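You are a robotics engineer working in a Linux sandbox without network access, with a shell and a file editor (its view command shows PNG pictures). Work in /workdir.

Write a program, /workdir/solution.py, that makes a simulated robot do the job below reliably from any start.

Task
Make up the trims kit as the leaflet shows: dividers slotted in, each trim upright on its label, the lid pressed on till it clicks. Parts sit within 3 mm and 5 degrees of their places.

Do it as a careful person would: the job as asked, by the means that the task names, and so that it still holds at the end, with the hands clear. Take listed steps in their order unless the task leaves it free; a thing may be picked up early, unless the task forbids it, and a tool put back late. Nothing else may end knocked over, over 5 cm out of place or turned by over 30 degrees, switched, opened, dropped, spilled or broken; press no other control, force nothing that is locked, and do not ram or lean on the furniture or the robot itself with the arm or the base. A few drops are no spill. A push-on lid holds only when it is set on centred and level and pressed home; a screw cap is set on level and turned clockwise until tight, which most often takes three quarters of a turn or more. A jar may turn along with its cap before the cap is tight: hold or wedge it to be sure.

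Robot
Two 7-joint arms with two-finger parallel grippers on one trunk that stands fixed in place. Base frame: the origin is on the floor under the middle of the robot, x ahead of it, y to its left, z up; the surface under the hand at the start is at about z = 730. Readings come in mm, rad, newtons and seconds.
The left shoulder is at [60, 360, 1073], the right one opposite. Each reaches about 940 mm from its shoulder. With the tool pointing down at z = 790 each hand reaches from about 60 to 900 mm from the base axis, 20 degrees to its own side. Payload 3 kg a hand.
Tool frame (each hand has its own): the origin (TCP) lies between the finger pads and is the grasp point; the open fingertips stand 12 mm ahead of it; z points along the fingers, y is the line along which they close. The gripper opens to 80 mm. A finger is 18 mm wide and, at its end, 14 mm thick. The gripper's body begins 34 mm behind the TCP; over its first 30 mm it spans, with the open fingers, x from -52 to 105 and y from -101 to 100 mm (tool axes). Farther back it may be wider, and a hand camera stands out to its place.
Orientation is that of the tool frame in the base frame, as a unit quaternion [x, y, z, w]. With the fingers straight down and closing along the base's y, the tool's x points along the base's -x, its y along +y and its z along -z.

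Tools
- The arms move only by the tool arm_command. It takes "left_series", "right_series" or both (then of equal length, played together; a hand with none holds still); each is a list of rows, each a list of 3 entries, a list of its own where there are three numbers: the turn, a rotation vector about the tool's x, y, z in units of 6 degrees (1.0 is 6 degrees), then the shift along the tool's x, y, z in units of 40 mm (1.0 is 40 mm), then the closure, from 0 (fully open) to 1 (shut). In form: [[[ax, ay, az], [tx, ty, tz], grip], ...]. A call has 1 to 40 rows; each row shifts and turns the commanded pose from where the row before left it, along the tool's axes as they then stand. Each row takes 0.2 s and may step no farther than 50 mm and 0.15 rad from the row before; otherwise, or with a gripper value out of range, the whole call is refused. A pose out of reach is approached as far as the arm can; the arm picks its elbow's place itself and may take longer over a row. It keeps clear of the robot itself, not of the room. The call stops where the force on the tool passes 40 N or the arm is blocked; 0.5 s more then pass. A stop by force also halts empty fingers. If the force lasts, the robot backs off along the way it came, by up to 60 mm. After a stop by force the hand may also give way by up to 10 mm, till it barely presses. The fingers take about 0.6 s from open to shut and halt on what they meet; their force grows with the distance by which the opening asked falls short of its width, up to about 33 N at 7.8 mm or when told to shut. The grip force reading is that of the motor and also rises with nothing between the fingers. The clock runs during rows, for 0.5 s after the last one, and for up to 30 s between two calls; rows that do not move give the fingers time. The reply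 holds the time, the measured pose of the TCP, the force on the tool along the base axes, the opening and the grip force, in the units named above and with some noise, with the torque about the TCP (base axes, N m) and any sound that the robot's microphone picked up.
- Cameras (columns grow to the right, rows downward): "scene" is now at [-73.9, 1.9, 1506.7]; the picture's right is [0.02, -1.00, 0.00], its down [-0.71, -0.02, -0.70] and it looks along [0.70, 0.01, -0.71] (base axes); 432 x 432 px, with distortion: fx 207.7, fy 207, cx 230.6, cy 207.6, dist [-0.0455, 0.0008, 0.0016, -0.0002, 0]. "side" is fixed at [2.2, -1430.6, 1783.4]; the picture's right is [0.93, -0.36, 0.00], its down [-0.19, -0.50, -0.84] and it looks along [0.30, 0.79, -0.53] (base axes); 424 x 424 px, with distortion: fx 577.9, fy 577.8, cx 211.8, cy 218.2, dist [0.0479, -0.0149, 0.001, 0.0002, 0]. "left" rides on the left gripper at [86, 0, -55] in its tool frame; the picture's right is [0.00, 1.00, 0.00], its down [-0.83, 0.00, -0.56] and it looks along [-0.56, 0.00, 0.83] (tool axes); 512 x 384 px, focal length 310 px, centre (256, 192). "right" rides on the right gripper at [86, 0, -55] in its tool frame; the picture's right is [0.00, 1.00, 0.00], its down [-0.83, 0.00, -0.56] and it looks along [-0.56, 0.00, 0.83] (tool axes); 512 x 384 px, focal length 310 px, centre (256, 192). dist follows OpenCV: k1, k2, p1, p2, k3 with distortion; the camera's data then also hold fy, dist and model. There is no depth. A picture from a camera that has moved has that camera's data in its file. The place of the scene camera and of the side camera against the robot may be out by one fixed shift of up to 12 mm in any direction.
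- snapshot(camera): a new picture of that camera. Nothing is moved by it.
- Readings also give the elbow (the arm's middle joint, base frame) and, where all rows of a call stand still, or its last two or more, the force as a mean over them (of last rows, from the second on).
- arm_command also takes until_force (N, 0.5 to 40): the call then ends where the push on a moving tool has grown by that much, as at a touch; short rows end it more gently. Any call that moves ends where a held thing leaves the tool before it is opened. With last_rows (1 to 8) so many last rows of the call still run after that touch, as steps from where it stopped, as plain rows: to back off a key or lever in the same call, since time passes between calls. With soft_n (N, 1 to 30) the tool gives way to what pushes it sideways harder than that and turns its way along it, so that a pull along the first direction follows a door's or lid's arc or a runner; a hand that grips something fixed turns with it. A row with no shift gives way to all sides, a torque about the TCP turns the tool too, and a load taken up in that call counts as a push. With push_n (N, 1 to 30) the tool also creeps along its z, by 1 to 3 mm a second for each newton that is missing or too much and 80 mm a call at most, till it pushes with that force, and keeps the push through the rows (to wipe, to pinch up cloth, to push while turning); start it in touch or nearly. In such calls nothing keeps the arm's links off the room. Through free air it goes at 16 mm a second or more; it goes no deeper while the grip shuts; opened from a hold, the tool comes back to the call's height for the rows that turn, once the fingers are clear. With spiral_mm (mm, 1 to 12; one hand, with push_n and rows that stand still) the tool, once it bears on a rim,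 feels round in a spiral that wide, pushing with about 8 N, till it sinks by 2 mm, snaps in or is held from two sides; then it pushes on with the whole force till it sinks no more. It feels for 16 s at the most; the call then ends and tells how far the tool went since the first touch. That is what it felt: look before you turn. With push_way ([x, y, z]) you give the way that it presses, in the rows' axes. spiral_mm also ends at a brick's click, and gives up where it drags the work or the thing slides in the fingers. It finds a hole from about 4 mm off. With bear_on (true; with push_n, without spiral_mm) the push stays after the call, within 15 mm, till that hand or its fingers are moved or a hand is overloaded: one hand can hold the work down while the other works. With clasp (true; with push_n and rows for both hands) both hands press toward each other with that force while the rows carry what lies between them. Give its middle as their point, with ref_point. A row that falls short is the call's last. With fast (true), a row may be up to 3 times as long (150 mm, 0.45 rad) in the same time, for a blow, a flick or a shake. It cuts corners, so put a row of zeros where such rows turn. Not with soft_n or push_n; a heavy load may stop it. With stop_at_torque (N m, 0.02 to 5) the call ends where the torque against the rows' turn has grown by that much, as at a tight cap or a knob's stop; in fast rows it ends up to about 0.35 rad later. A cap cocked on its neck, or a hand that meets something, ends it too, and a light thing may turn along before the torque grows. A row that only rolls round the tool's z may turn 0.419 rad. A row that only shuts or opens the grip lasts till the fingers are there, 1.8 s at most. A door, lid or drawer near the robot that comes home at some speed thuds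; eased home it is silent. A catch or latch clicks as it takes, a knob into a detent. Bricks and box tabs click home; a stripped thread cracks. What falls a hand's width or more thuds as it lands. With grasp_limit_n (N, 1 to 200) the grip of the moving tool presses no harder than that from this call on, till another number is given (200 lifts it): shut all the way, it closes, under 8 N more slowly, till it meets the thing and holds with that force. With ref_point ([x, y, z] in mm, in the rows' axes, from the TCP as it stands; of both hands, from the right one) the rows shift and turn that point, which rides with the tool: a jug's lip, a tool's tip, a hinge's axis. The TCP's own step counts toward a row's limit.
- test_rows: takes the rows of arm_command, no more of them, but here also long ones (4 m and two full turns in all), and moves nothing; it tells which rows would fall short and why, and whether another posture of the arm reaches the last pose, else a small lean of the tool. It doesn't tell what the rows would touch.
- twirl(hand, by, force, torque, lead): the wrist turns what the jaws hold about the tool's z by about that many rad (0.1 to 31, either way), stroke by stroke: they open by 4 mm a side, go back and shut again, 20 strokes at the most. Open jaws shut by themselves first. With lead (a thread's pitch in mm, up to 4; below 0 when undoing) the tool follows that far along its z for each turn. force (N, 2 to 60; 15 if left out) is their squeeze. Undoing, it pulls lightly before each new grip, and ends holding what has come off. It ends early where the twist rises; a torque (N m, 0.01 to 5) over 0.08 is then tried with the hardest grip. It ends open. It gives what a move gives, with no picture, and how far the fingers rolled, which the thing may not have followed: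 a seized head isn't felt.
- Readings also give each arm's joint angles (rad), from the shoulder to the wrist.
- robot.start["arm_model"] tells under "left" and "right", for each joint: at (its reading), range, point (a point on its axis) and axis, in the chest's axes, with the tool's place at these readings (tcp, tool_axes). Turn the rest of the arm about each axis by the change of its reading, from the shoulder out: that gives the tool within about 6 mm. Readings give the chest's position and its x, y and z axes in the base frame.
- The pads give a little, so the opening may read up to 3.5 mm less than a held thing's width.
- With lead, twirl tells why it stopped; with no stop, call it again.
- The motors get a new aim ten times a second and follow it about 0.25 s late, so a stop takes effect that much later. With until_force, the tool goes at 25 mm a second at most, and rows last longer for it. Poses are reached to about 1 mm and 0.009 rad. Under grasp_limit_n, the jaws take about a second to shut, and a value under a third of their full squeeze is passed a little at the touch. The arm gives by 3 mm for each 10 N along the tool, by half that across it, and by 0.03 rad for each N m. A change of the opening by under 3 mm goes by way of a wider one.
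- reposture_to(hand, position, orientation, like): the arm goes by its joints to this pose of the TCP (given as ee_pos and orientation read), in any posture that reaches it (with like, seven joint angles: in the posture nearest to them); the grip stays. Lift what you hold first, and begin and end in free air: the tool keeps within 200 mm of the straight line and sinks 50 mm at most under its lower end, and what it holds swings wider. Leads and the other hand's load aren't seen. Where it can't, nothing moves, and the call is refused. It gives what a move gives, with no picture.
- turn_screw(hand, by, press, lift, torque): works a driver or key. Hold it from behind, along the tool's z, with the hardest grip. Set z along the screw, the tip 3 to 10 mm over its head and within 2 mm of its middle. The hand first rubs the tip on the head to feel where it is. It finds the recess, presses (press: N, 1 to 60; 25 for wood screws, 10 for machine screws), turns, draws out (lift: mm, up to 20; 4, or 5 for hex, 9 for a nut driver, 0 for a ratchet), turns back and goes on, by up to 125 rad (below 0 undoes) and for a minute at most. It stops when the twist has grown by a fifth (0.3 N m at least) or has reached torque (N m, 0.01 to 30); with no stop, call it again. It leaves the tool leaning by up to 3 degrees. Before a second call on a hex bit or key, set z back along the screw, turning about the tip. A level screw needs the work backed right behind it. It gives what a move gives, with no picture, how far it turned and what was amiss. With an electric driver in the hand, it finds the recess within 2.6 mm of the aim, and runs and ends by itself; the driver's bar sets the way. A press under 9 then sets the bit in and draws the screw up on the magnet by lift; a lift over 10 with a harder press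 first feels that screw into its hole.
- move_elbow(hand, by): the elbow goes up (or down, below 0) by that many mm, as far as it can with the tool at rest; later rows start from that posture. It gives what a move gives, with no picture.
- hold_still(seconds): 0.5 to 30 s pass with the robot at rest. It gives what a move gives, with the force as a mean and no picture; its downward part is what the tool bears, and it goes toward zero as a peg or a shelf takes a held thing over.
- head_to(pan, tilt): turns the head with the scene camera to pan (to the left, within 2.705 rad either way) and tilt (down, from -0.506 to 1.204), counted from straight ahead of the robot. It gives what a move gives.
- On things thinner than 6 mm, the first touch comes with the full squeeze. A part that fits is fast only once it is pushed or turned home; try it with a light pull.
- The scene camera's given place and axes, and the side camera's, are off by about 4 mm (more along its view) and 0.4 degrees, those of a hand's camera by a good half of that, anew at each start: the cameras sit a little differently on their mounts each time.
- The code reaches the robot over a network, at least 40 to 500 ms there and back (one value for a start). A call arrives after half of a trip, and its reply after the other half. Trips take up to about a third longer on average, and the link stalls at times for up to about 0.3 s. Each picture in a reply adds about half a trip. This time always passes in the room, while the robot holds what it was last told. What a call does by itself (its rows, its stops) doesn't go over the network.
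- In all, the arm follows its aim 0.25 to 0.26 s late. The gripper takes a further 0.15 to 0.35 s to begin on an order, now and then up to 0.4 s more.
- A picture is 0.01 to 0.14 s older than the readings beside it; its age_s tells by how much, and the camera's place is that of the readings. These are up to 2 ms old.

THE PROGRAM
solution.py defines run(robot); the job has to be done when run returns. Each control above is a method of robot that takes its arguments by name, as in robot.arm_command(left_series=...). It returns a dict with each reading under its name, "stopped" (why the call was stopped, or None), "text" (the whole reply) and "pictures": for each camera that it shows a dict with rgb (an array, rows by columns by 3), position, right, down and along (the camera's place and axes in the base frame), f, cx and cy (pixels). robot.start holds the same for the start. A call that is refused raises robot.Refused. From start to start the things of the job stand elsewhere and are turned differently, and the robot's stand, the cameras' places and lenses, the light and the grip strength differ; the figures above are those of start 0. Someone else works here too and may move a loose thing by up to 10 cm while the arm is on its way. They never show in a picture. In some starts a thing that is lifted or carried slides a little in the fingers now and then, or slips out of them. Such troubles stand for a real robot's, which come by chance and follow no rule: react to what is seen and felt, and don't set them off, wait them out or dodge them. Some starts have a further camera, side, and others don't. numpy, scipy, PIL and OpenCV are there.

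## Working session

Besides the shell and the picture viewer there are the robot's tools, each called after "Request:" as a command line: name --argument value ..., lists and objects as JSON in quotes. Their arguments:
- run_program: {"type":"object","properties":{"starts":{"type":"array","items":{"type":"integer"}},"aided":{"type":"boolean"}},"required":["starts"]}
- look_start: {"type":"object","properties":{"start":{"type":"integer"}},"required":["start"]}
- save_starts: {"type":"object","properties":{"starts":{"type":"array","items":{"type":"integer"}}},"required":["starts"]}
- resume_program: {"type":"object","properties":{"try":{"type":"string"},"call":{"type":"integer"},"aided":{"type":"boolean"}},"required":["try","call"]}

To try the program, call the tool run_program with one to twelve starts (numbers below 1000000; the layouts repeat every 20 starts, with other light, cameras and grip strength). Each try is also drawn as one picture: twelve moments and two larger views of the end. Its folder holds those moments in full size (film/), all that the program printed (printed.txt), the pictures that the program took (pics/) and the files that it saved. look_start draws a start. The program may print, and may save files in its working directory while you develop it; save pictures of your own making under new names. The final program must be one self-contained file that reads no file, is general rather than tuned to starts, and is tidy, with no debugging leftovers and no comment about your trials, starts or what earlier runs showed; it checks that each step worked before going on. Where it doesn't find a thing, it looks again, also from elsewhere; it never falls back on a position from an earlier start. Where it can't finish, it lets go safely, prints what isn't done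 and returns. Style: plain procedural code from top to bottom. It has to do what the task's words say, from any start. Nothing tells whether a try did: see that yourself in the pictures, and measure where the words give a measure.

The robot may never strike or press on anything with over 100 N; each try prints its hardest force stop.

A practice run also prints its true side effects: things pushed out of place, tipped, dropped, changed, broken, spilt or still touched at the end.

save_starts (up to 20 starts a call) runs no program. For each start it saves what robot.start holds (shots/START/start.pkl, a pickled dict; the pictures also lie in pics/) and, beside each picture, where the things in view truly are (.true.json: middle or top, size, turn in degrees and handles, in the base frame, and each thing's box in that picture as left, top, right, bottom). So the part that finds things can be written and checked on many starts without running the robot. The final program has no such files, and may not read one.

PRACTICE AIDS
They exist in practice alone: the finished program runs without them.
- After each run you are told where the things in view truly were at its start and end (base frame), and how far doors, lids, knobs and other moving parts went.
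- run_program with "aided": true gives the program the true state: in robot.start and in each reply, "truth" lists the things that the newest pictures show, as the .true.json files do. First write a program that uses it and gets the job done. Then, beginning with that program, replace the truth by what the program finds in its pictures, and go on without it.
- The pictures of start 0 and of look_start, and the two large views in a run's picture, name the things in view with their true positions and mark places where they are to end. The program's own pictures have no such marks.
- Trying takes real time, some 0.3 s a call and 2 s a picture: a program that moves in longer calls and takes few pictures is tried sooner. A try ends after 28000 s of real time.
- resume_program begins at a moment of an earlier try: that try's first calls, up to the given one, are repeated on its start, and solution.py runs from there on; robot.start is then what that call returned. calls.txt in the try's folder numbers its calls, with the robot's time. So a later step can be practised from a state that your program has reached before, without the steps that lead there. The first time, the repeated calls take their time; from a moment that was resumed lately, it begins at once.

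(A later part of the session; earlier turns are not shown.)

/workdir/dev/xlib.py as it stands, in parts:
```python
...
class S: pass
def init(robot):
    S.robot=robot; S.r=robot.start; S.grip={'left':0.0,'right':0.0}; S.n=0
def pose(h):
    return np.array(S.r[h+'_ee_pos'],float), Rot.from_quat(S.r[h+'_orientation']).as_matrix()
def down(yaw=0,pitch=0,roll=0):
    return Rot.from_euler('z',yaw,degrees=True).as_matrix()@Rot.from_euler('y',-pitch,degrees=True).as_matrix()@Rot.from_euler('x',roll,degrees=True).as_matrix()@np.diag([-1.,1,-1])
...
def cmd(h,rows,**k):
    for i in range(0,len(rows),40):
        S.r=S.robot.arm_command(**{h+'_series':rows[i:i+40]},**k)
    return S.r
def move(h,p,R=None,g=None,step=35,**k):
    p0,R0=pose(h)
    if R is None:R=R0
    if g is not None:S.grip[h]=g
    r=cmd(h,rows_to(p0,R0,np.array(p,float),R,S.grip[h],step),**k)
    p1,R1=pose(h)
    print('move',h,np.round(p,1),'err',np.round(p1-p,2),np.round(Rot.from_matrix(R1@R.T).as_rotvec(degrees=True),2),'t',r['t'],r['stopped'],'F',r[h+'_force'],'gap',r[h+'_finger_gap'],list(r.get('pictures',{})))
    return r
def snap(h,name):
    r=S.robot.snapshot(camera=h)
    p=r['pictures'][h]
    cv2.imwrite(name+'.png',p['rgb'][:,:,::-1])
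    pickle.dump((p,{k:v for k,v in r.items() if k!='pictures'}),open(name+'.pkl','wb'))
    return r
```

View /workdir/v/a.png

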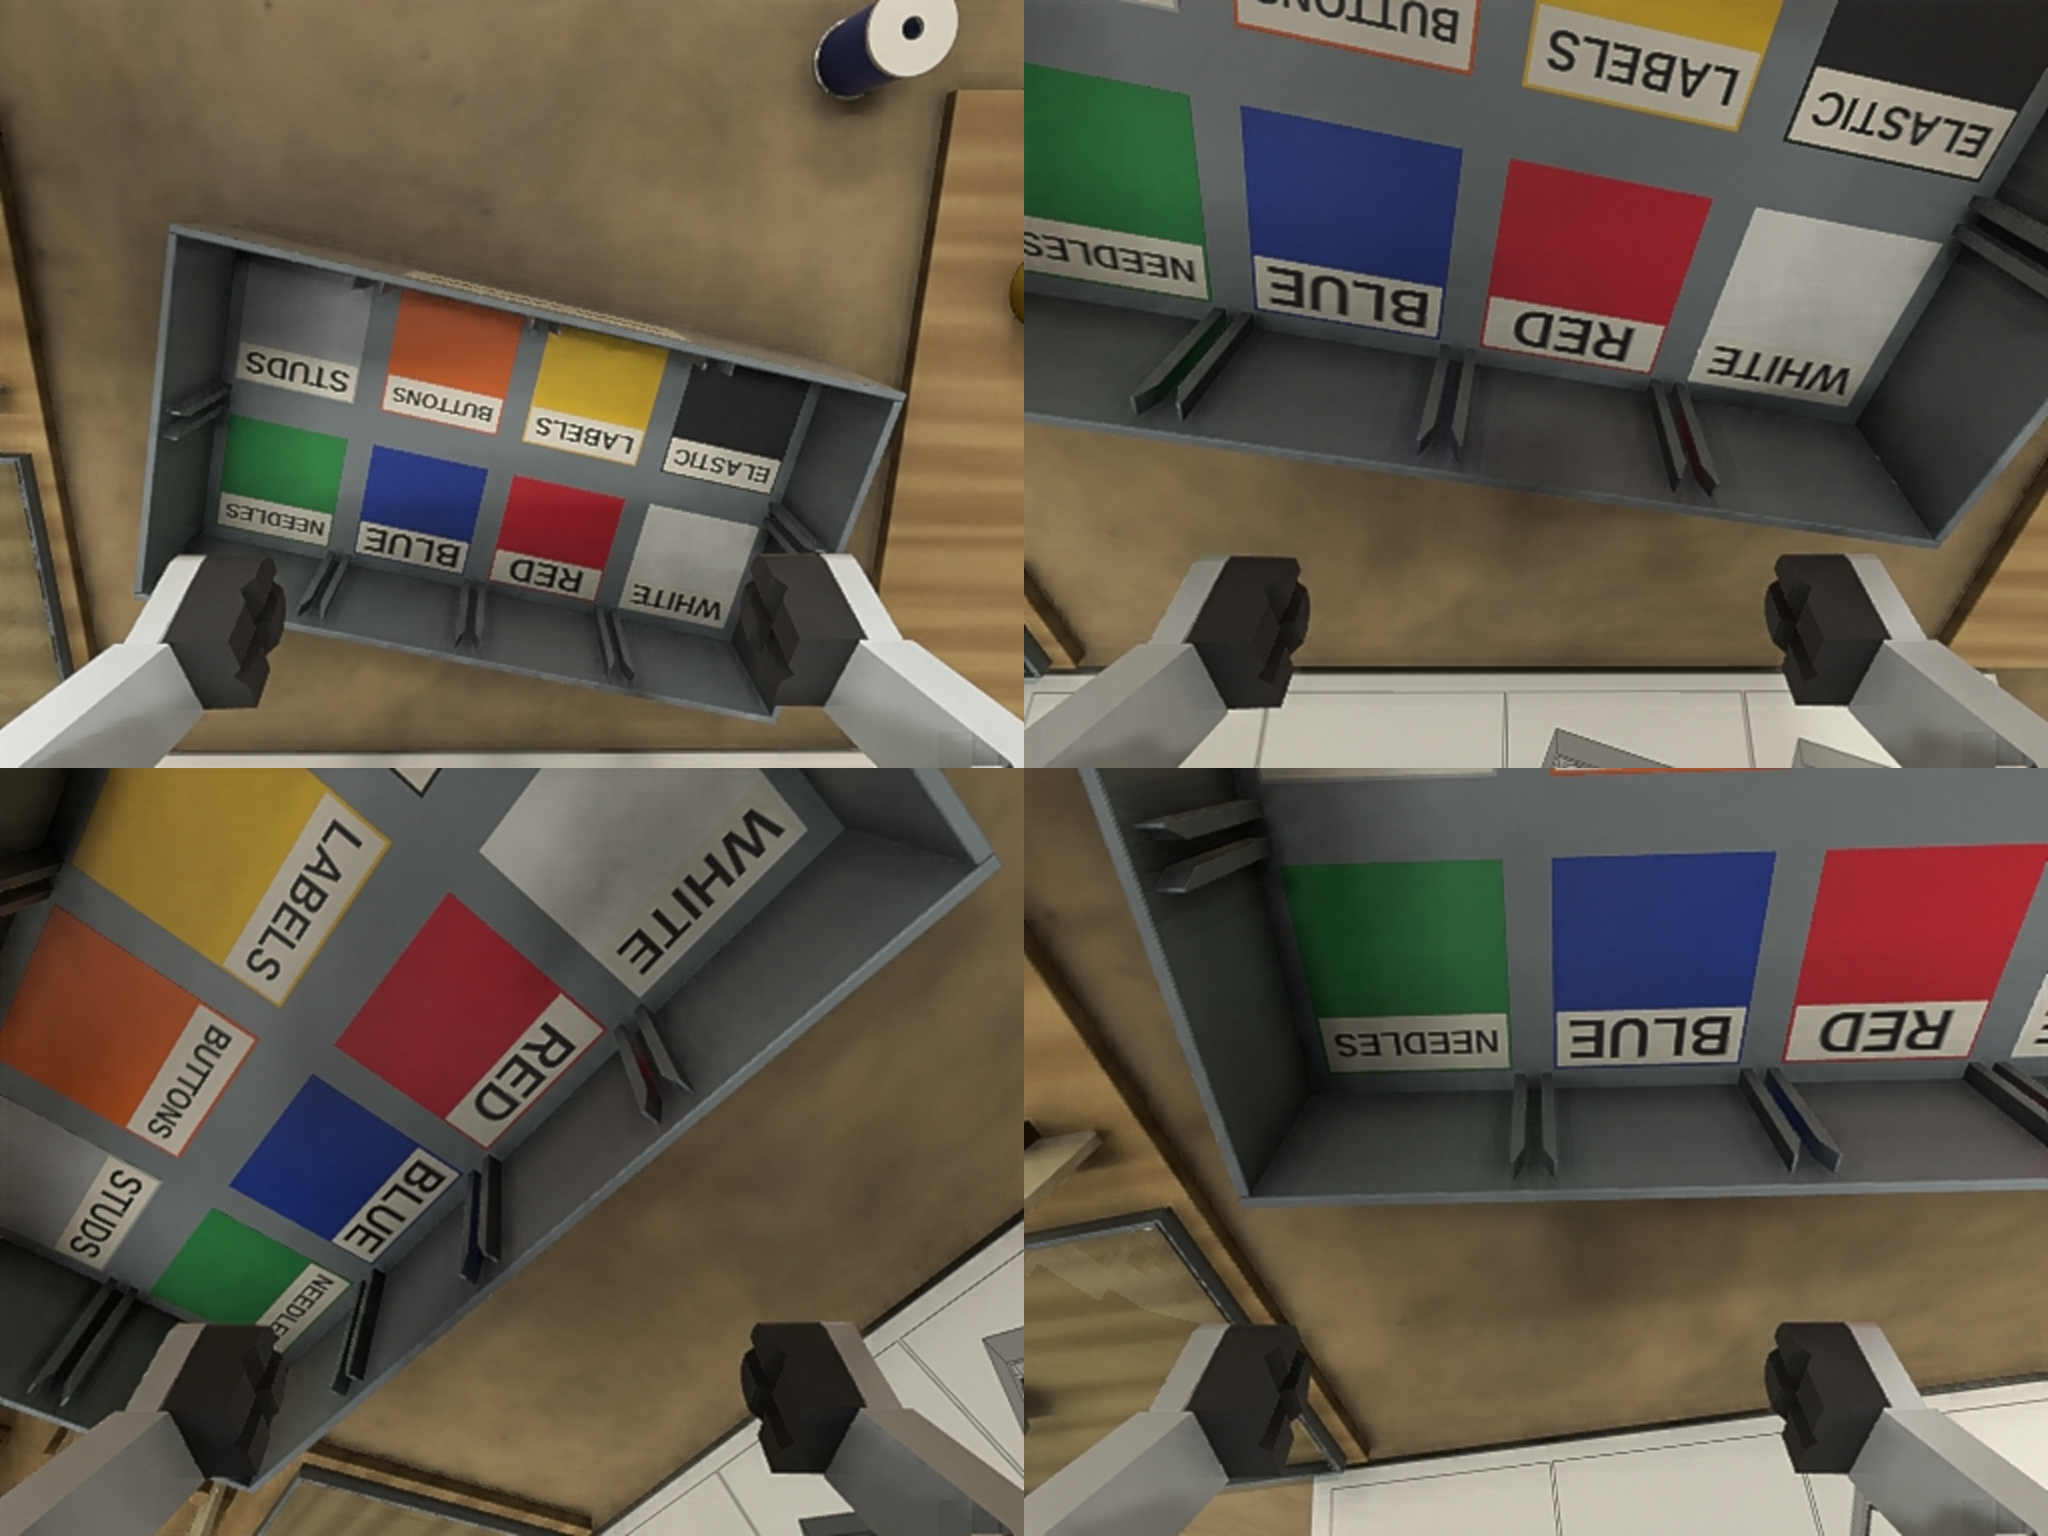

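View /workdir/v/b.png

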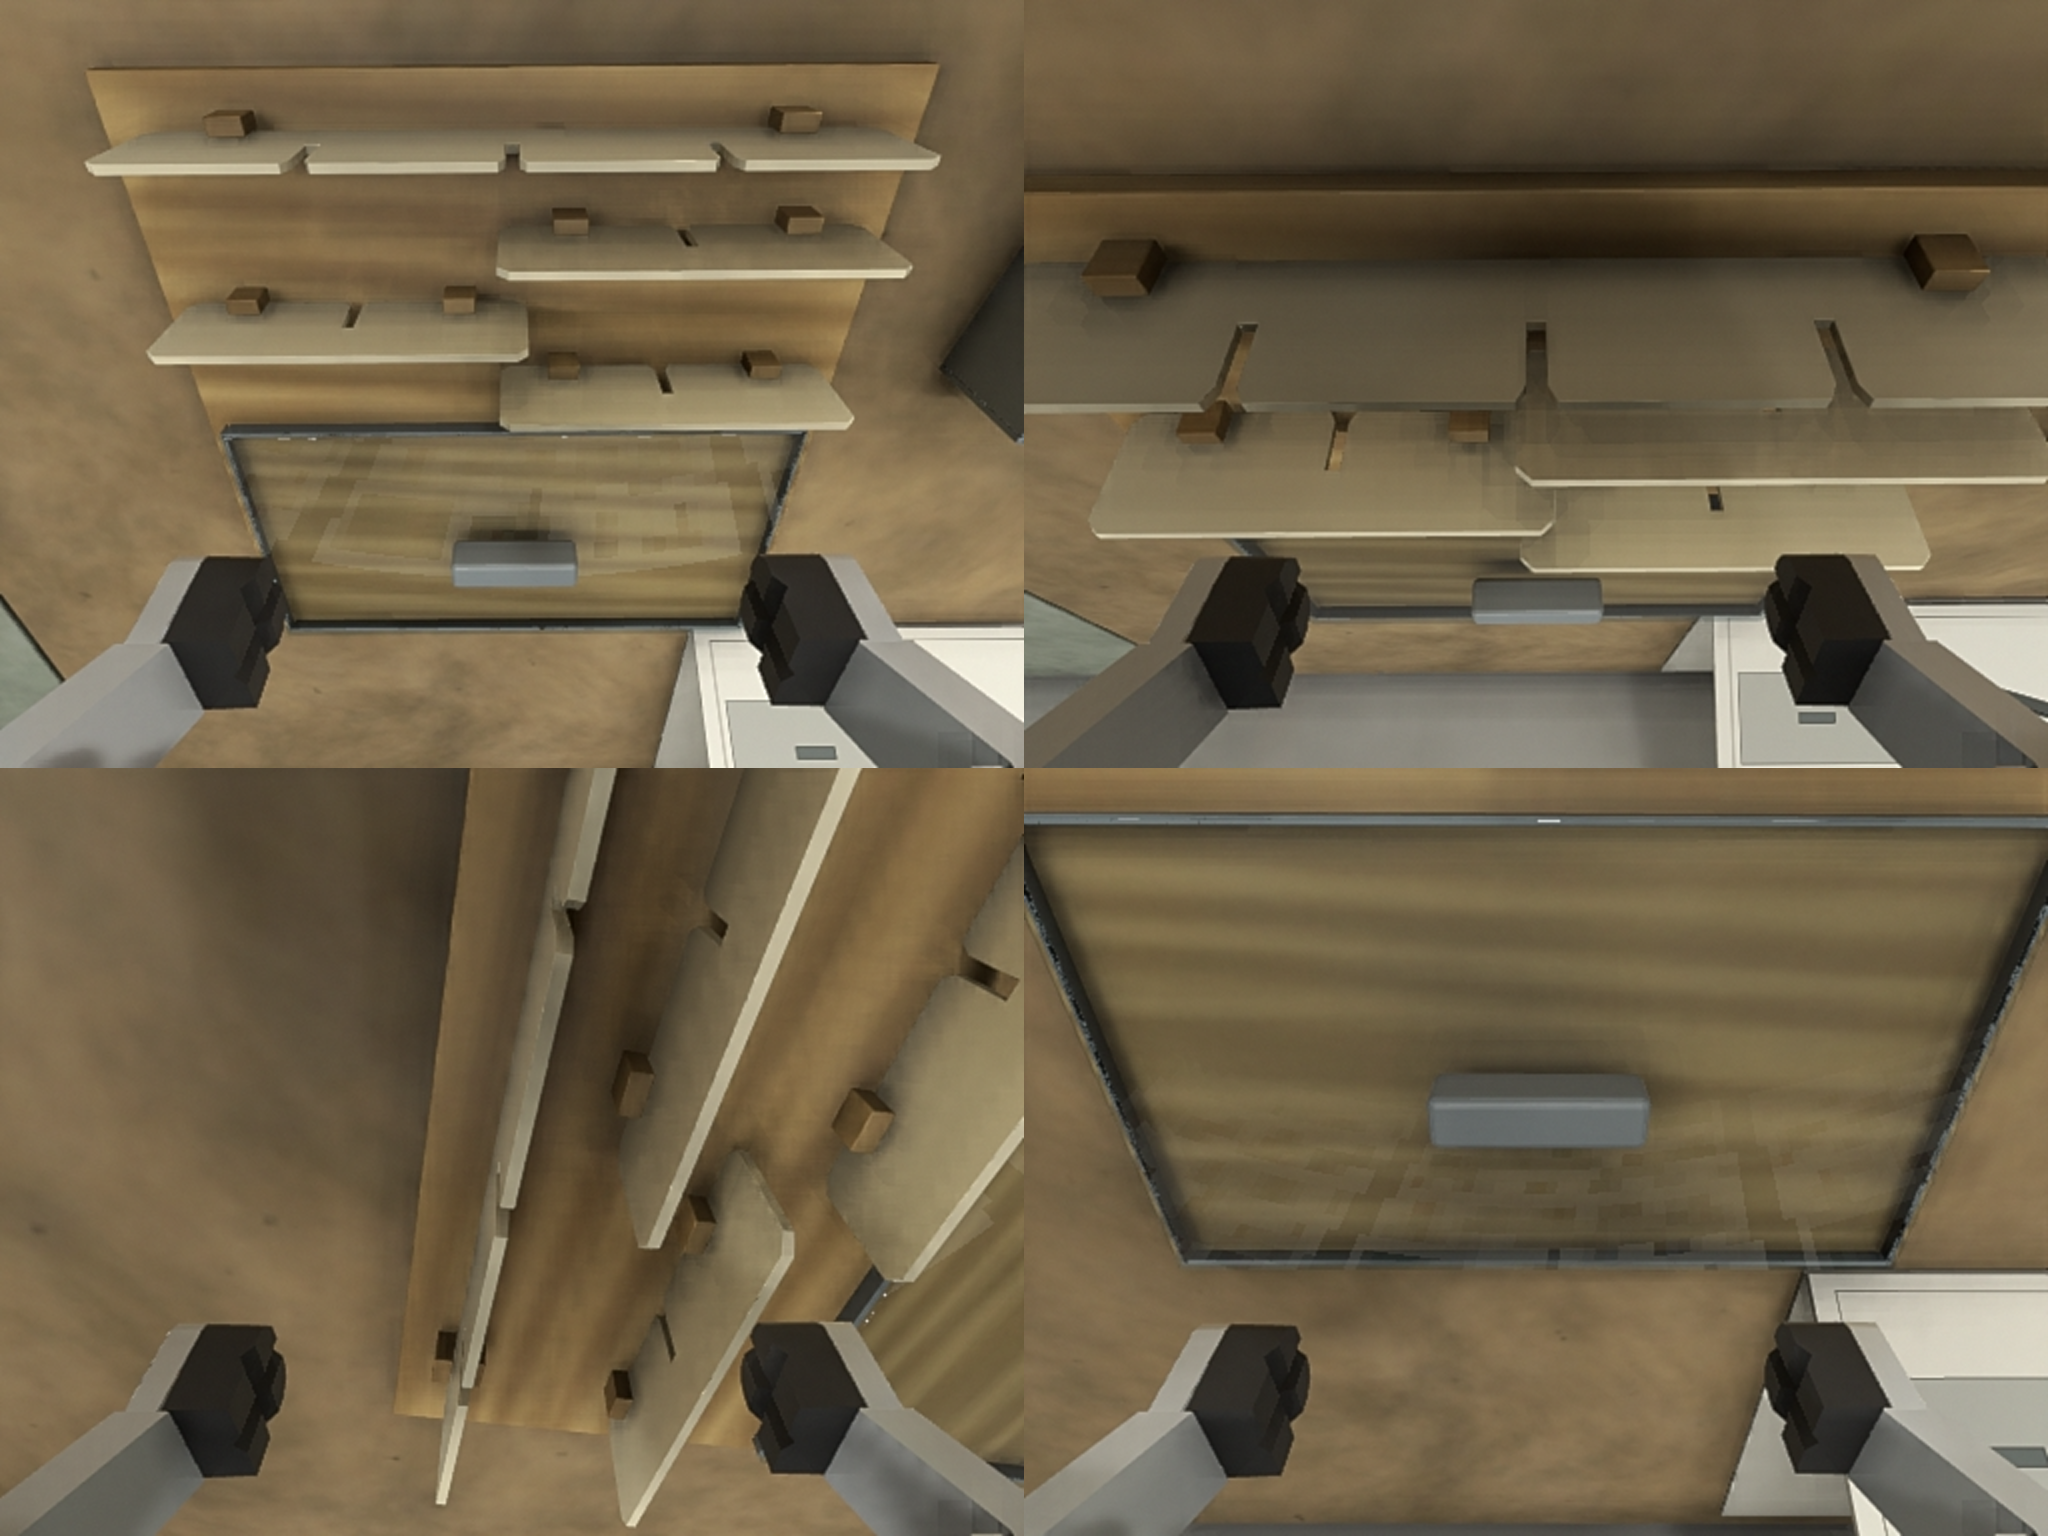

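View /workdir/v/c.png

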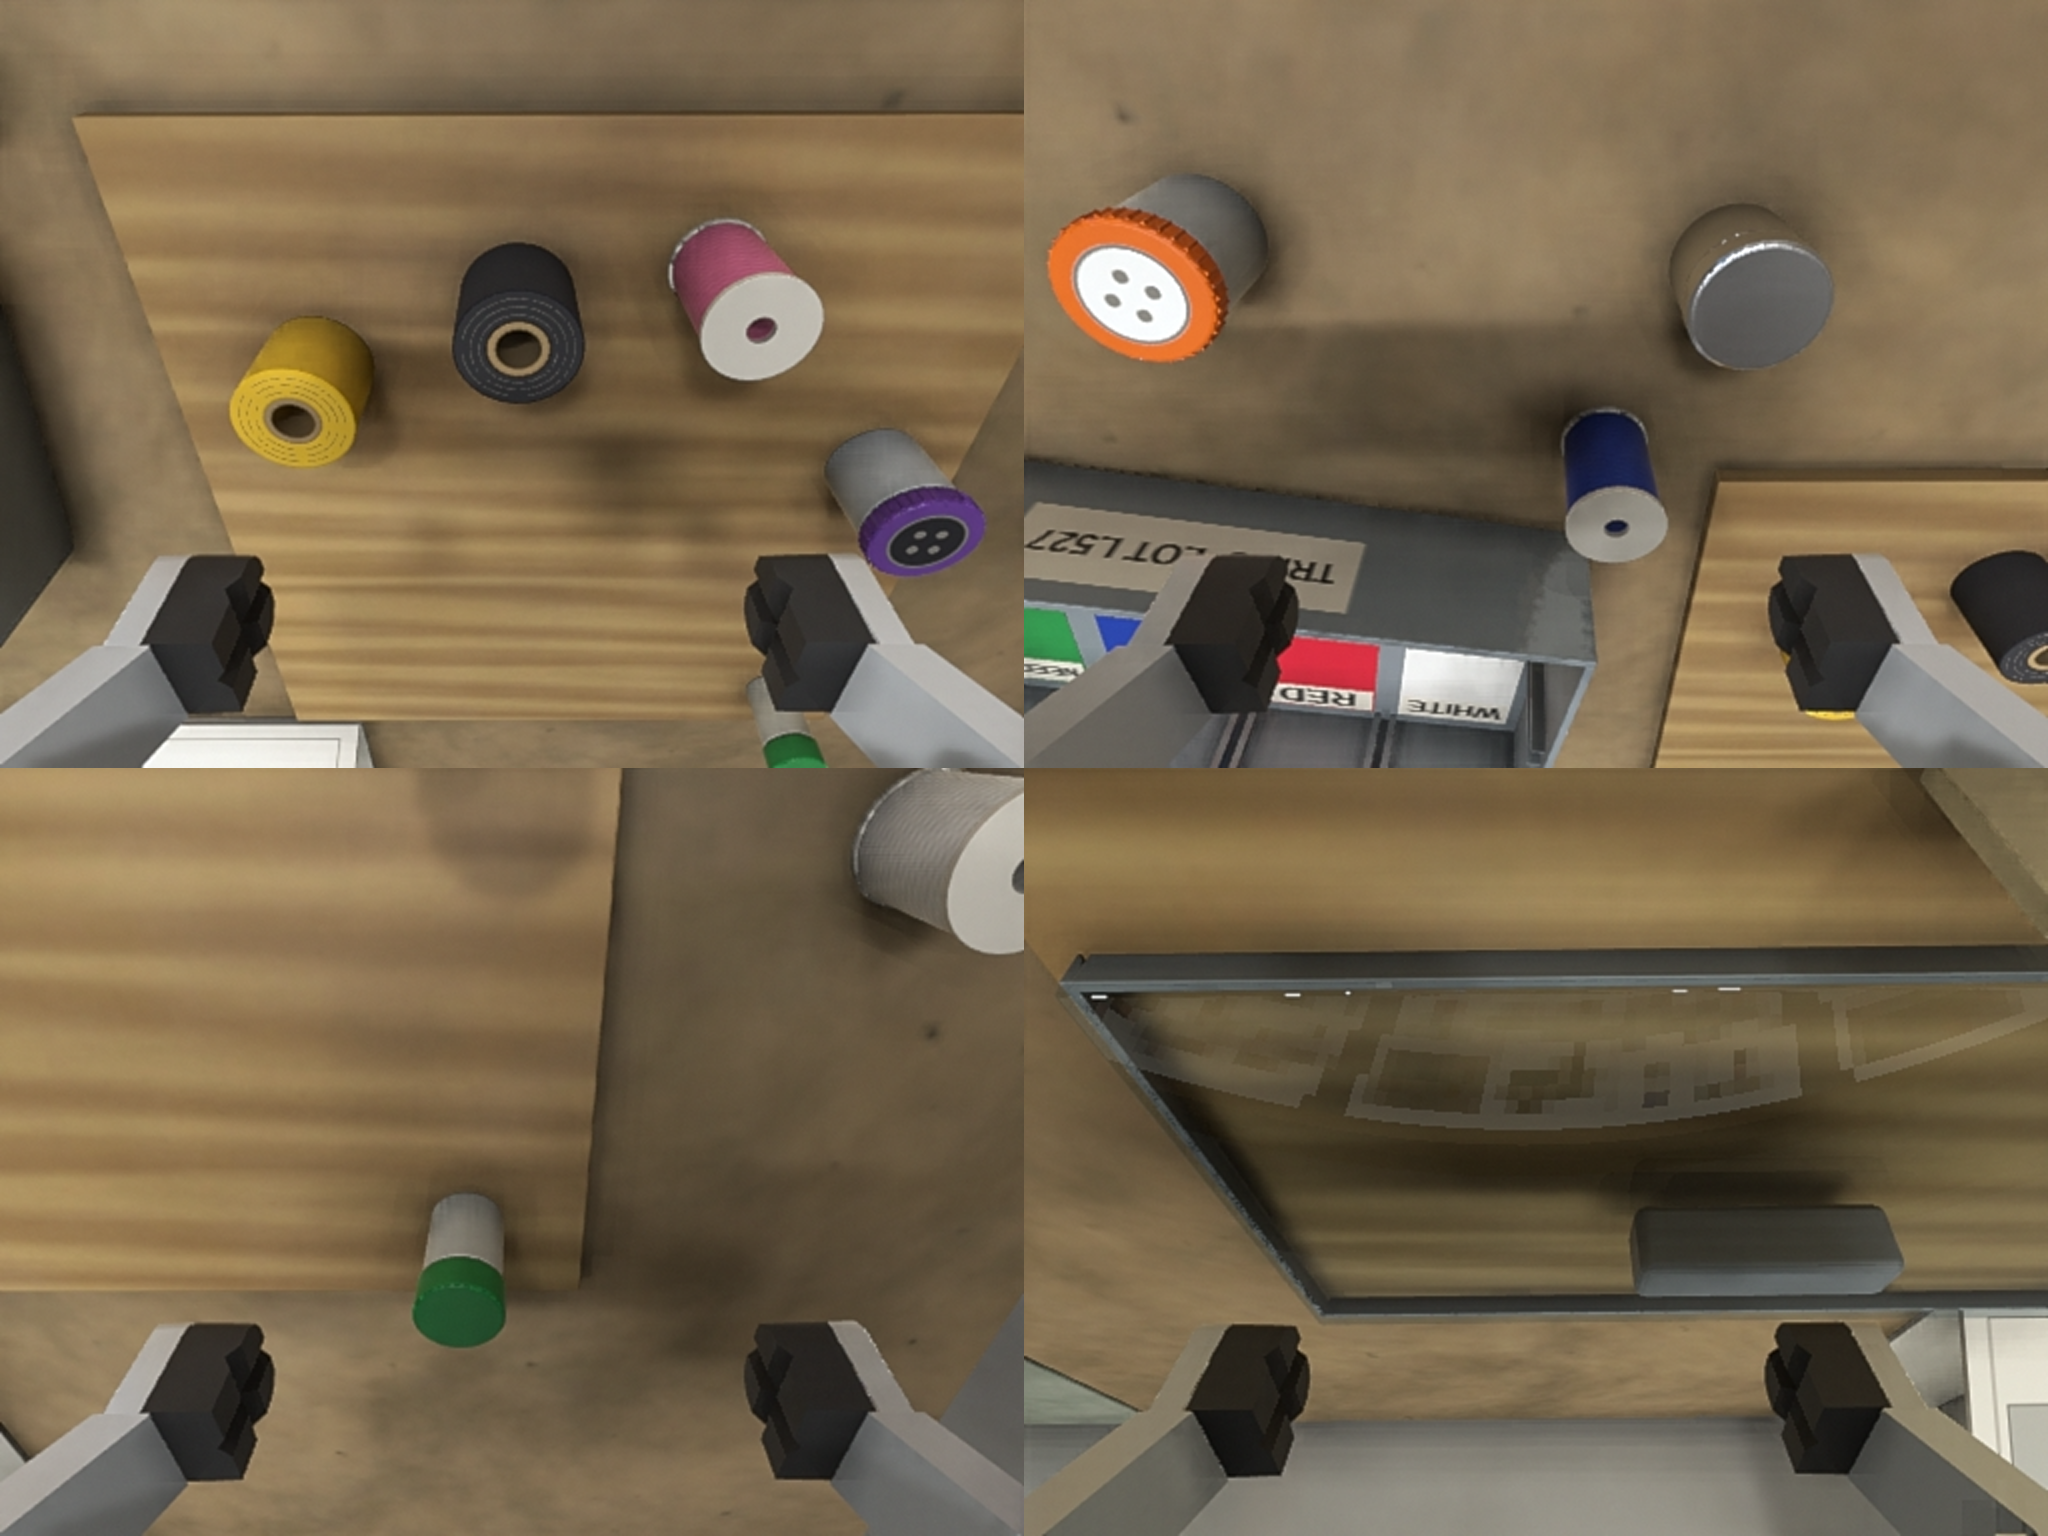

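```bash
cd /workdir; cat > dev/vlib.py <<'E'
import numpy as np, cv2, pickle
def load(f):
    return pickle.load(open(f,'rb'))
def proj(p,X):
    d=np.asarray(X,float)-p['position']
    x=d@p['right'];y=d@p['down'];z=d@p['along']
    return np.stack([p['cx']+p['f']*x/z,p['cy']+p['f']*y/z],-1)
def back(p,uv,z):
    uv=np.asarray(uv,float)
    d=p['along']+((uv[...,0:1]-p['cx'])*p['right']+(uv[...,1:2]-p['cy'])*p['down'])/p['f']
    return p['position']+d*((z-p['position'][2])/d[...,2:3])
def rect(p,o,ex,ey,w,h,s,off=0.0):
    a=(np.arange(int(w*s))+.5)/s-w/2;b=(np.arange(int(h*s))+.5)/s-h/2
    X=np.array(o)+a[None,:,None]*np.array(ex)+b[:,None,None]*np.array(ey)
    uv=(proj(p,X)-off).astype(np.float32)
    return cv2.remap(p['rgb'],uv[...,0],uv[...,1],cv2.INTER_CUBIC)
def grid(im,w,h,s,step=10):
    im=im.copy()
    for v in np.arange(-(w//2//step)*step,w/2,step):
        x=int((v+w/2)*s); im[::4,x]=(0,255,255); cv2.putText(im,str(int(v)),(x,12),0,.35,(255,255,255),1)
    for v in np.arange(-(h//2//step)*step,h/2,step):
        y=int((v+h/2)*s); im[y,::4]=(0,255,255); cv2.putText(im,str(int(v)),(0,y),0,.35,(255,255,255),1)
    return im
E
python3 - <<'E'
import sys; sys.path.insert(0,'dev')
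from vlib import *
d='runs/002_start0/'
out=[]
for n in ['case0','case3']:
    p,r=load(d+n+'.pkl')
    print([t for t in r['truth'] if t['name']=='trims case'])
    t=[t for t in r['truth'] if t['name']=='trims case'][0]
    a=np.radians(t['yaw']); ex=[np.cos(a),np.sin(a),0]; ey=[np.sin(a),-np.cos(a),0]
    out.append(grid(rect(p,[*t['centre'][:2],733],ex,ey,270,150,6),270,150,6))
cv2.imwrite('v/a.png',np.vstack(out)[:,:,::-1])
for n in 'leaf0 leaf1 leaf2 leaf3 leaf4 case0 case1 case2 case3 div0 div1 div2 lid0 lid1 tr0 tr1 tr2'.split():
    p,r=load(d+n+'.pkl'); print(n,[(t['centre'],t['yaw']) for t in r['truth'] if t['name']=='trims case'],p['position'],p['along'],p['age_s'],p['f'])
print(r['text'],r['taken'])
E
```

```text
[{'name': 'trims case', 'centre': [682.0, 23.0, 756.0], 'size': [250.0, 138.0, 52.0], 'yaw': -103.0, 'tilt': 0, 'foot_top_z': [730.0, 782.0]}]
[{'name': 'trims case', 'centre': [612.0, 13.0, 756.0], 'size': [250.0, 138.0, 52.0], 'yaw': -101.0, 'tilt': 0, 'foot_top_z': [730.0, 782.0]}]
leaf0 [([682.0, 23.0, 756.0], -103.0)] [ 541.9  -29.4 1045. ] [ 0.8117  0.0028 -0.584 ] 0.024 309.7
leaf1 [([682.0, 23.0, 756.0], -103.0)] [ 701.2   40.7 1018.2] [ 0.812   0.0011 -0.5837] 0.026 309.7
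leaf2 [([682.0, 23.0, 756.0], -103.0)] [ 702.2  -96.7 1021.4] [ 0.8152 -0.0105 -0.5791] 0.033 309.7
leaf3 [([682.0, 23.0, 756.0], -103.0)] [661.5  38.2 926. ] [ 8.117e-01 -3.000e-04 -5.840e-01] 0.021 309.7
leaf4 [([682.0, 23.0, 756.0], -103.0)] [658.9 -97.5 921.8] [ 0.8119  0.0028 -0.5838] 0.022 309.7
case0 [([682.0, 23.0, 756.0], -103.0)] [590.   26.3 983.1] [ 2.416e-01 -8.000e-04 -9.704e-01] 0.018 309.7
case1 [([612.0, 13.0, 756.0], -101.0)] [585.3  24.8 883.8] [ 0.5638 -0.0043 -0.8259] 0.027 309.7
case2 [([612.0, 13.0, 756.0], -101.0)] [628.9  99.5 885.1] [ 0.2819 -0.4897 -0.825 ] 0.021 309.7
case3 [([612.0, 13.0, 756.0], -101.0)] [588.9 -40.8 885. ] [ 0.5461 -0.122  -0.8287] 0.037 309.7
div0 [([612.0, 13.0, 756.0], -101.0)] [ 512.1 -303.5  952.6] [ 0.5681 -0.0067 -0.823 ] 0.028 309.7
div1 [([612.0, 13.0, 756.0], -101.0)] [ 461.1 -302.9  843.9] [ 0.8091 -0.0034 -0.5877] 0.041 309.7
div2 [([612.0, 13.0, 756.0], -101.0)] [ 545.6 -220.9  875.4] [ 0.1012 -0.5523 -0.8274] 0.037 309.7
lid0 [([612.0, 13.0, 756.0], -101.0)] [ 665.4 -304.   905.2] [ 0.5627 -0.002  -0.8266] 0.02 309.7
lid1 [([612.0, 13.0, 756.0], -101.0)] [ 619.4 -356.4  822.4] [ 0.8132 -0.0035 -0.5818] 0.019 309.7
tr0 [([612.0, 13.0, 756.0], -101.0)] [505.1 299.5 902.6] [ 5.634e-01 -4.000e-04 -8.262e-01] 0.041 309.7
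tr1 [([612.0, 13.0, 756.0], -101.0)] [396.2 129.2 885.4] [ 5.646e-01  3.000e-04 -8.253e-01] 0.023 309.7
tr2 [([612.0, 13.0, 756.0], -101.0)] [670.9 437.1 882.2] [ 0.5621 -0.0018 -0.827 ] 0.043 309.7
taken 
```

View /workdir/v/a.png

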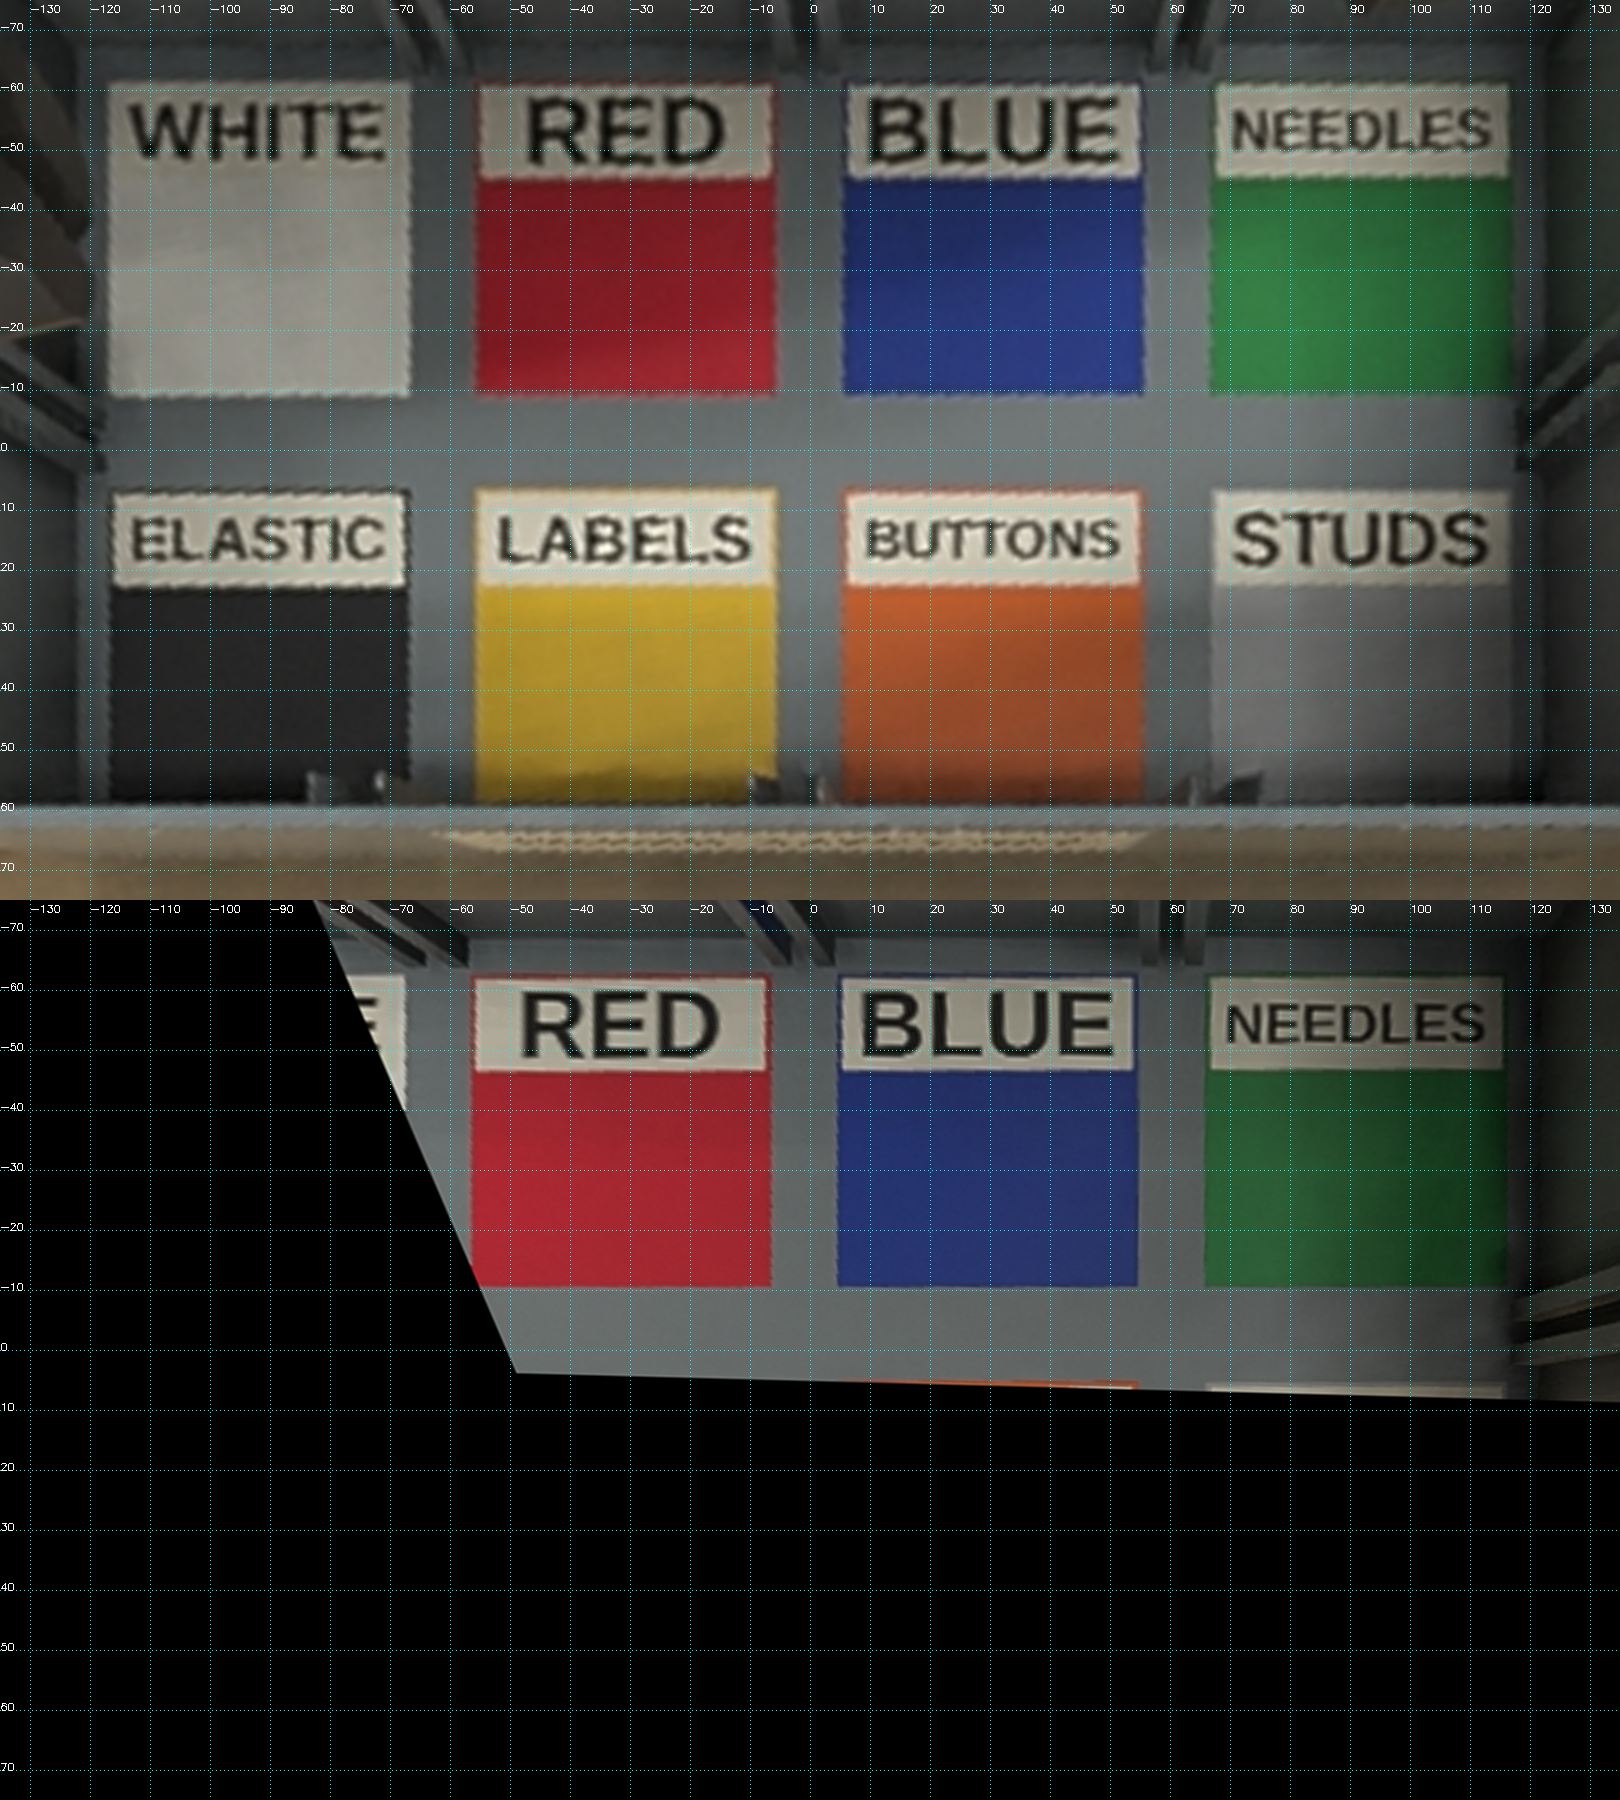

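```bash
cd /workdir; python3 - <<'E'
import pickle,numpy as np
from scipy.spatial.transform import Rotation as Rot
np.set_printoptions(suppress=True,precision=2)
for s in range(0,20,3):
    d=pickle.load(open(f'shots/{s}/start.pkl','rb'))
    for h in('left','right'):
        p=d['pictures'][h];R=Rot.from_quat(d[h+'_orientation']).as_matrix()
        print(s,h,R.T@(p['position']-d[h+'_ee_pos']),R.T@p['along']*100,p['f'],p['cx'],p['cy'],np.array(d['arm_model'][h]['tcp'])+d['chest position']-d[h+'_ee_pos'])
E
cat > dev/x2.py <<'E'
def show(h,tag):
    r=S.r; print(tag,r['t'],r[h+'_ee_pos'],r[h+'_orientation'],r[h+'_force'],r[h+'_finger_gap'],r[h+'_gripper_force'],r['stopped'])
def run(robot):
    init(robot); h='right'
    show(h,'start')
    Z=[[0,0,0],[0,0,0],0]
    for k in range(2):
        for sg in (1,-1):
            cmd(h,[[[0,0,0],[-sg*.75,sg*.5,sg*.5],0]]*5); show(h,'moved')
            for i in range(3):
                S.r=robot.hold_still(seconds=0.5); show(h,' hold')
            if k: cmd(h,[Z]); show(h,' zero')
            p=robot.snapshot(camera=h)['pictures'][h]; P,R=pose(h); print('   cam',np.round(R.T@(p['position']-P),2))
    for i in range(4):
        cmd(h,[[[0,0,0],[-.5/40,0,0],0]]); show(h,'tiny')
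    for g in (0.5,0.52,0.55,0.6,0.9,1.0,0.8):
        cmd(h,[[[0,0,0],[0,0,0],g]]); show(h,'grip %s'%g)
    snap(h,'g08')
    print(S.r['text'])
    r=robot.test_rows(right_series=[[[0,0,0],[-12,0,5],0]]); print(r)
    r=robot.test_rows(right_series=[[[0,0,0],[-2,0,1],0]]); print(r)
    r=robot.test_rows(right_series=[[[0,0,30],[0,0,0],0]]); print(r)
    # the right hand as seen by the left
    move('right',[560,-30,950],down(0),g=0.5)
    move('left',[560,200,1000],down(-90,50)); snap('left','hand0')
    move('right',[560,-30,950],down(90)); snap('left','hand1')
    move('right',[560,-30,950],down(180*0+45)); snap('left','hand2')
    move('left',[560,130,930],down(-90,56)); 
    move('right',[560,-30,950],down(0)); snap('left','hand3')
E
cat dev/xlib.py dev/x2.py > solution.py
```

```text
0 left [ 85.5  -0.5 -53.8] [-56.38  -0.03  82.59] 309.7 256.0 192.0 [0.3 0.1 0.1]
0 right [ 85.2   1.  -55. ] [-56.39  -0.03  82.59] 309.7 256.0 192.0 [ 0.  -0.1  0.1]
3 left [ 86.3  -0.2 -53.5] [-56.37   0.02  82.6 ] 309.7 256.0 192.0 [-0.1 -0.1  0.1]
3 right [ 83.7  -0.6 -55. ] [-56.34   0.04  82.63] 309.7 256.0 192.0 [-0.1  0.   0.1]
6 left [ 84.7  -0.7 -53.4] [-56.17  -0.01  82.73] 309.7 256.0 192.0 [ 0.3 -0.5 -0.2]
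6 right [ 87.1    1.77 -55.2 ] [-56.15  -0.11  82.75] 309.7 256.0 192.0 [-0.1 -0.2 -0.1]
9 left [ 86.3  -0.3 -53.6] [-56.18   0.07  82.72] 309.7 256.0 192.0 [ 0.2 -0.2  0.1]
9 right [ 84.3  -0.2 -55. ] [-56.18   0.11  82.72] 309.7 256.0 192.0 [-0.1 -0.1  0.1]
12 left [ 85.3  -0.7 -53.7] [-56.32   0.06  82.64] 309.7 256.0 192.0 [ 0.2 -0.2  0.1]
12 right [ 85.5   1.6 -55. ] [-56.28   0.03  82.66] 309.7 256.0 192.0 [ 0.  -0.1  0.2]
15 left [ 86.1  -0.3 -53.9] [-56.17  -0.05  82.73] 309.7 256.0 192.0 [-0.1  0.1  0.1]
15 right [ 84.4   0.5 -55. ] [-56.18  -0.06  82.72] 309.7 256.0 192.0 [ 0.  -0.1  0.2]
18 left [ 86.3  -0.3 -53.5] [-56.26  -0.04  82.67] 309.7 256.0 192.0 [ 0.1 -0.5 -0.1]
18 right [ 84.3  -0.8 -55.1] [-56.26  -0.06  82.68] 309.7 256.0 192.0 [-0.1 -0.3  0.1]
```

Request:
run_program --starts '[0]' --aided true

```text
start 0: the program ran to its end; ended at 49 s after 47 calls; force stops 0; side effects: none; picture: runs/003_start0/film.png
truly, at the start (base frame, mm): trims case middle [682.0, 23.0, 756.0], turned -103.0 degrees; long divider middle [558.0, -305.0, 758.0], turned -90.0 degrees; short divider middle [591.0, -245.0, 758.0], turned -90.0 degrees; short divider middle [621.0, -365.0, 758.0], turned -90.0 degrees; short divider middle [651.0, -245.0, 758.0], turned -90.0 degrees; small white spool middle [692.0, 528.0, 749.0], turned -12.0 degrees; small red spool middle [424.0, 357.0, 749.0], turned 51.0 degrees; small blue spool middle [527.0, 153.0, 749.0], turned -122.0 degrees; needle tube middle [796.0, 424.0, 757.0], turned -8.0 degrees; elastic roll middle [588.0, 302.0, 753.0], turned 144.0 degrees; size label roll middle [611.0, 240.0, 753.0], turned -127.0 degrees; orange button pot middle [457.0, 45.0, 748.0], turned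 -124.0 degrees; press stud tin middle [465.0, 183.0, 744.0], turned -36.0 degrees; trims case lid middle [751.0, -305.0, 752.0], turned -90.0 degrees; small pink spool middle [578.0, 359.0, 757.0], turned -90.0 degrees; trims kit parts board middle [683.0, -305.0, 740.0], turned -90.0 degrees
truly, at the end (base frame, mm): trims case middle [682.0, 23.0, 756.0], turned -103.0 degrees; long divider middle [558.0, -305.0, 758.0], turned -90.0 degrees; short divider middle [591.0, -245.0, 758.0], turned -90.0 degrees; short divider middle [621.0, -365.0, 758.0], turned -90.0 degrees; short divider middle [651.0, -245.0, 758.0], turned -90.0 degrees; small white spool middle [692.0, 528.0, 749.0], turned -12.0 degrees; small red spool middle [424.0, 357.0, 749.0], turned 51.0 degrees; small blue spool middle [527.0, 153.0, 749.0], turned -122.0 degrees; needle tube middle [796.0, 424.0, 757.0], turned -8.0 degrees; elastic roll middle [588.0, 302.0, 753.0], turned 144.0 degrees; size label roll middle [611.0, 240.0, 753.0], turned -127.0 degrees; orange button pot middle [457.0, 45.0, 748.0], turned -124.0 degrees; press stud tin middle [465.0, 183.0, 744.0], turned -36.0 degrees; trims case lid middle [751.0, -305.0, 752.0], turned -90.0 degrees; small pink spool middle [578.0, 359.0, 757.0], turned -90.0 degrees; trims kit parts board middle [683.0, 325.0, 734.0], turned -90.0 degrees
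 'size': [130.0, 3.0, 40.0], 'yaw': -90.0, 'tilt': 0, 'foot_top_z': [738.0, 778.0]}, {'name': 'short divider', 'centre': [651.0, -245.0, 758.0], 'size': [130.0, 3.0, 40.0], 'yaw': -90.0, 'tilt': 0, 'foot_top_z': [738.0, 778.0]}, {'name': 'small white spool', 'centre': [692.0, 528.0, 749.0], 'size': [28.0, 28.0, 38.0], 'yaw': -12.0, 'tilt': 0, 'foot_top_z': [730.0, 768.0]}, {'name': 'small red spool', 'centre': [424.0, 357.0, 749.0], 'size': [28.0, 28.0, 38.0], 'yaw': 51.0, 'tilt': 0, 'foot_top_z': [730.0, 768.0]}, {'name': 'small blue spool', 'centre': [527.0, 153.0, 749.0], 'size': [28.0, 28.0, 38.0], 'yaw': -122.0, 'tilt': 0, 'foot_top_z': [730.0, 768.0]}, {'name': 'needle tube', 'centre': [796.0, 424.0, 757.0], 'size': [24.0, 24.0, 39.0], 'yaw': -8.0, 'tilt': 0, 'foot_top_z': [738.0, 777.0]}, {'name': 'elastic roll', 'centre': [588.0, 302.0, 753.0], 'size': [34.0, 34.0, 30.0], 'yaw': 144.0, 'tilt': 0, 'foot_top_z': [738.0, 768.0]}, {'name': 'size label roll', 'centre': [611.0, 240.0, 753.0], 'size': [34.0, 34.0, 30.0], 'yaw': -127.0, 'tilt': 0, 'foot_top_z': [738.0, 768.0]}, {'name': 'orange button pot', 'centre': [457.0, 45.0, 748.0], 'size': [34.0, 34.0, 36.0], 'yaw': -124.0, 'tilt': 0, 'foot_top_z': [730.0, 766.0]}, {'name': 'press stud tin', 'centre': [465.0, 183.0, 744.0], 'size': [34.0, 34.0, 28.0], 'yaw': -36.0, 'tilt': 0, 'foot_top_z': [730.0, 758.0]}, {'name': 'trims case lid', 'centre': [751.0, -305.0, 752.0], 'size': [255.0, 143.0, 28.0], 'yaw': -90.0, 'tilt': 0, 'foot_top_z': [738.0, 766.0]}, {'name': 'small pink spool', 'centre': [578.0, 359.0, 757.0], 'size': [28.0, 28.0, 38.0], 'yaw': -90.0, 'tilt': 0, 'foot_top_z': [738.0, 776.0]}, {'name': 'trims kit parts board', 'centre': [683.0, -305.0, 740.0], 'size': [270.0, 290.0, 20.0], 'yaw': -90.0, 'tilt': 0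, 'foot_top_z': [730.0, 750.0]}], 'pictures': {}}
move right [560 -30 950] err [0.4 1.7 1. ] [-0.11  0.11  0.11] t 36.4 None F [0.3, 0.2, 0.1] gap 39.9 []
move left [ 560  200 1000] err [-0.5 -1.2 -0.6] [-0.2  -0.32 -0.3 ] t 39.8 None F [1.0, -0.7, -1.6] gap 80.0 []
move right [560 -30 950] err [-1.  -0.4 -2.2] [-0.16  0.32 -0.16] t 43.1 None F [-0.5, 0.6, -0.1] gap 39.9 []
move right [560 -30 950] err [ 0.5 -0.9  0.8] [ 0.45 -0.19  0.03] t 45.3 None F [0.6, -0.3, -0.5] gap 39.9 []
move left [560 130 930] err [2.2 3.1 2.9] [ 0.08 -0.03  0.11] t 46.7 None F [-0.3, 0.0, 0.4] gap 80.0 []
move right [560 -30 950] err [-0.3 -0.6 -0.6] [-0.11 -0.23 -0.46] t 48.7 None F [0.3, 0.8, 0.0] gap 39.9 []
```

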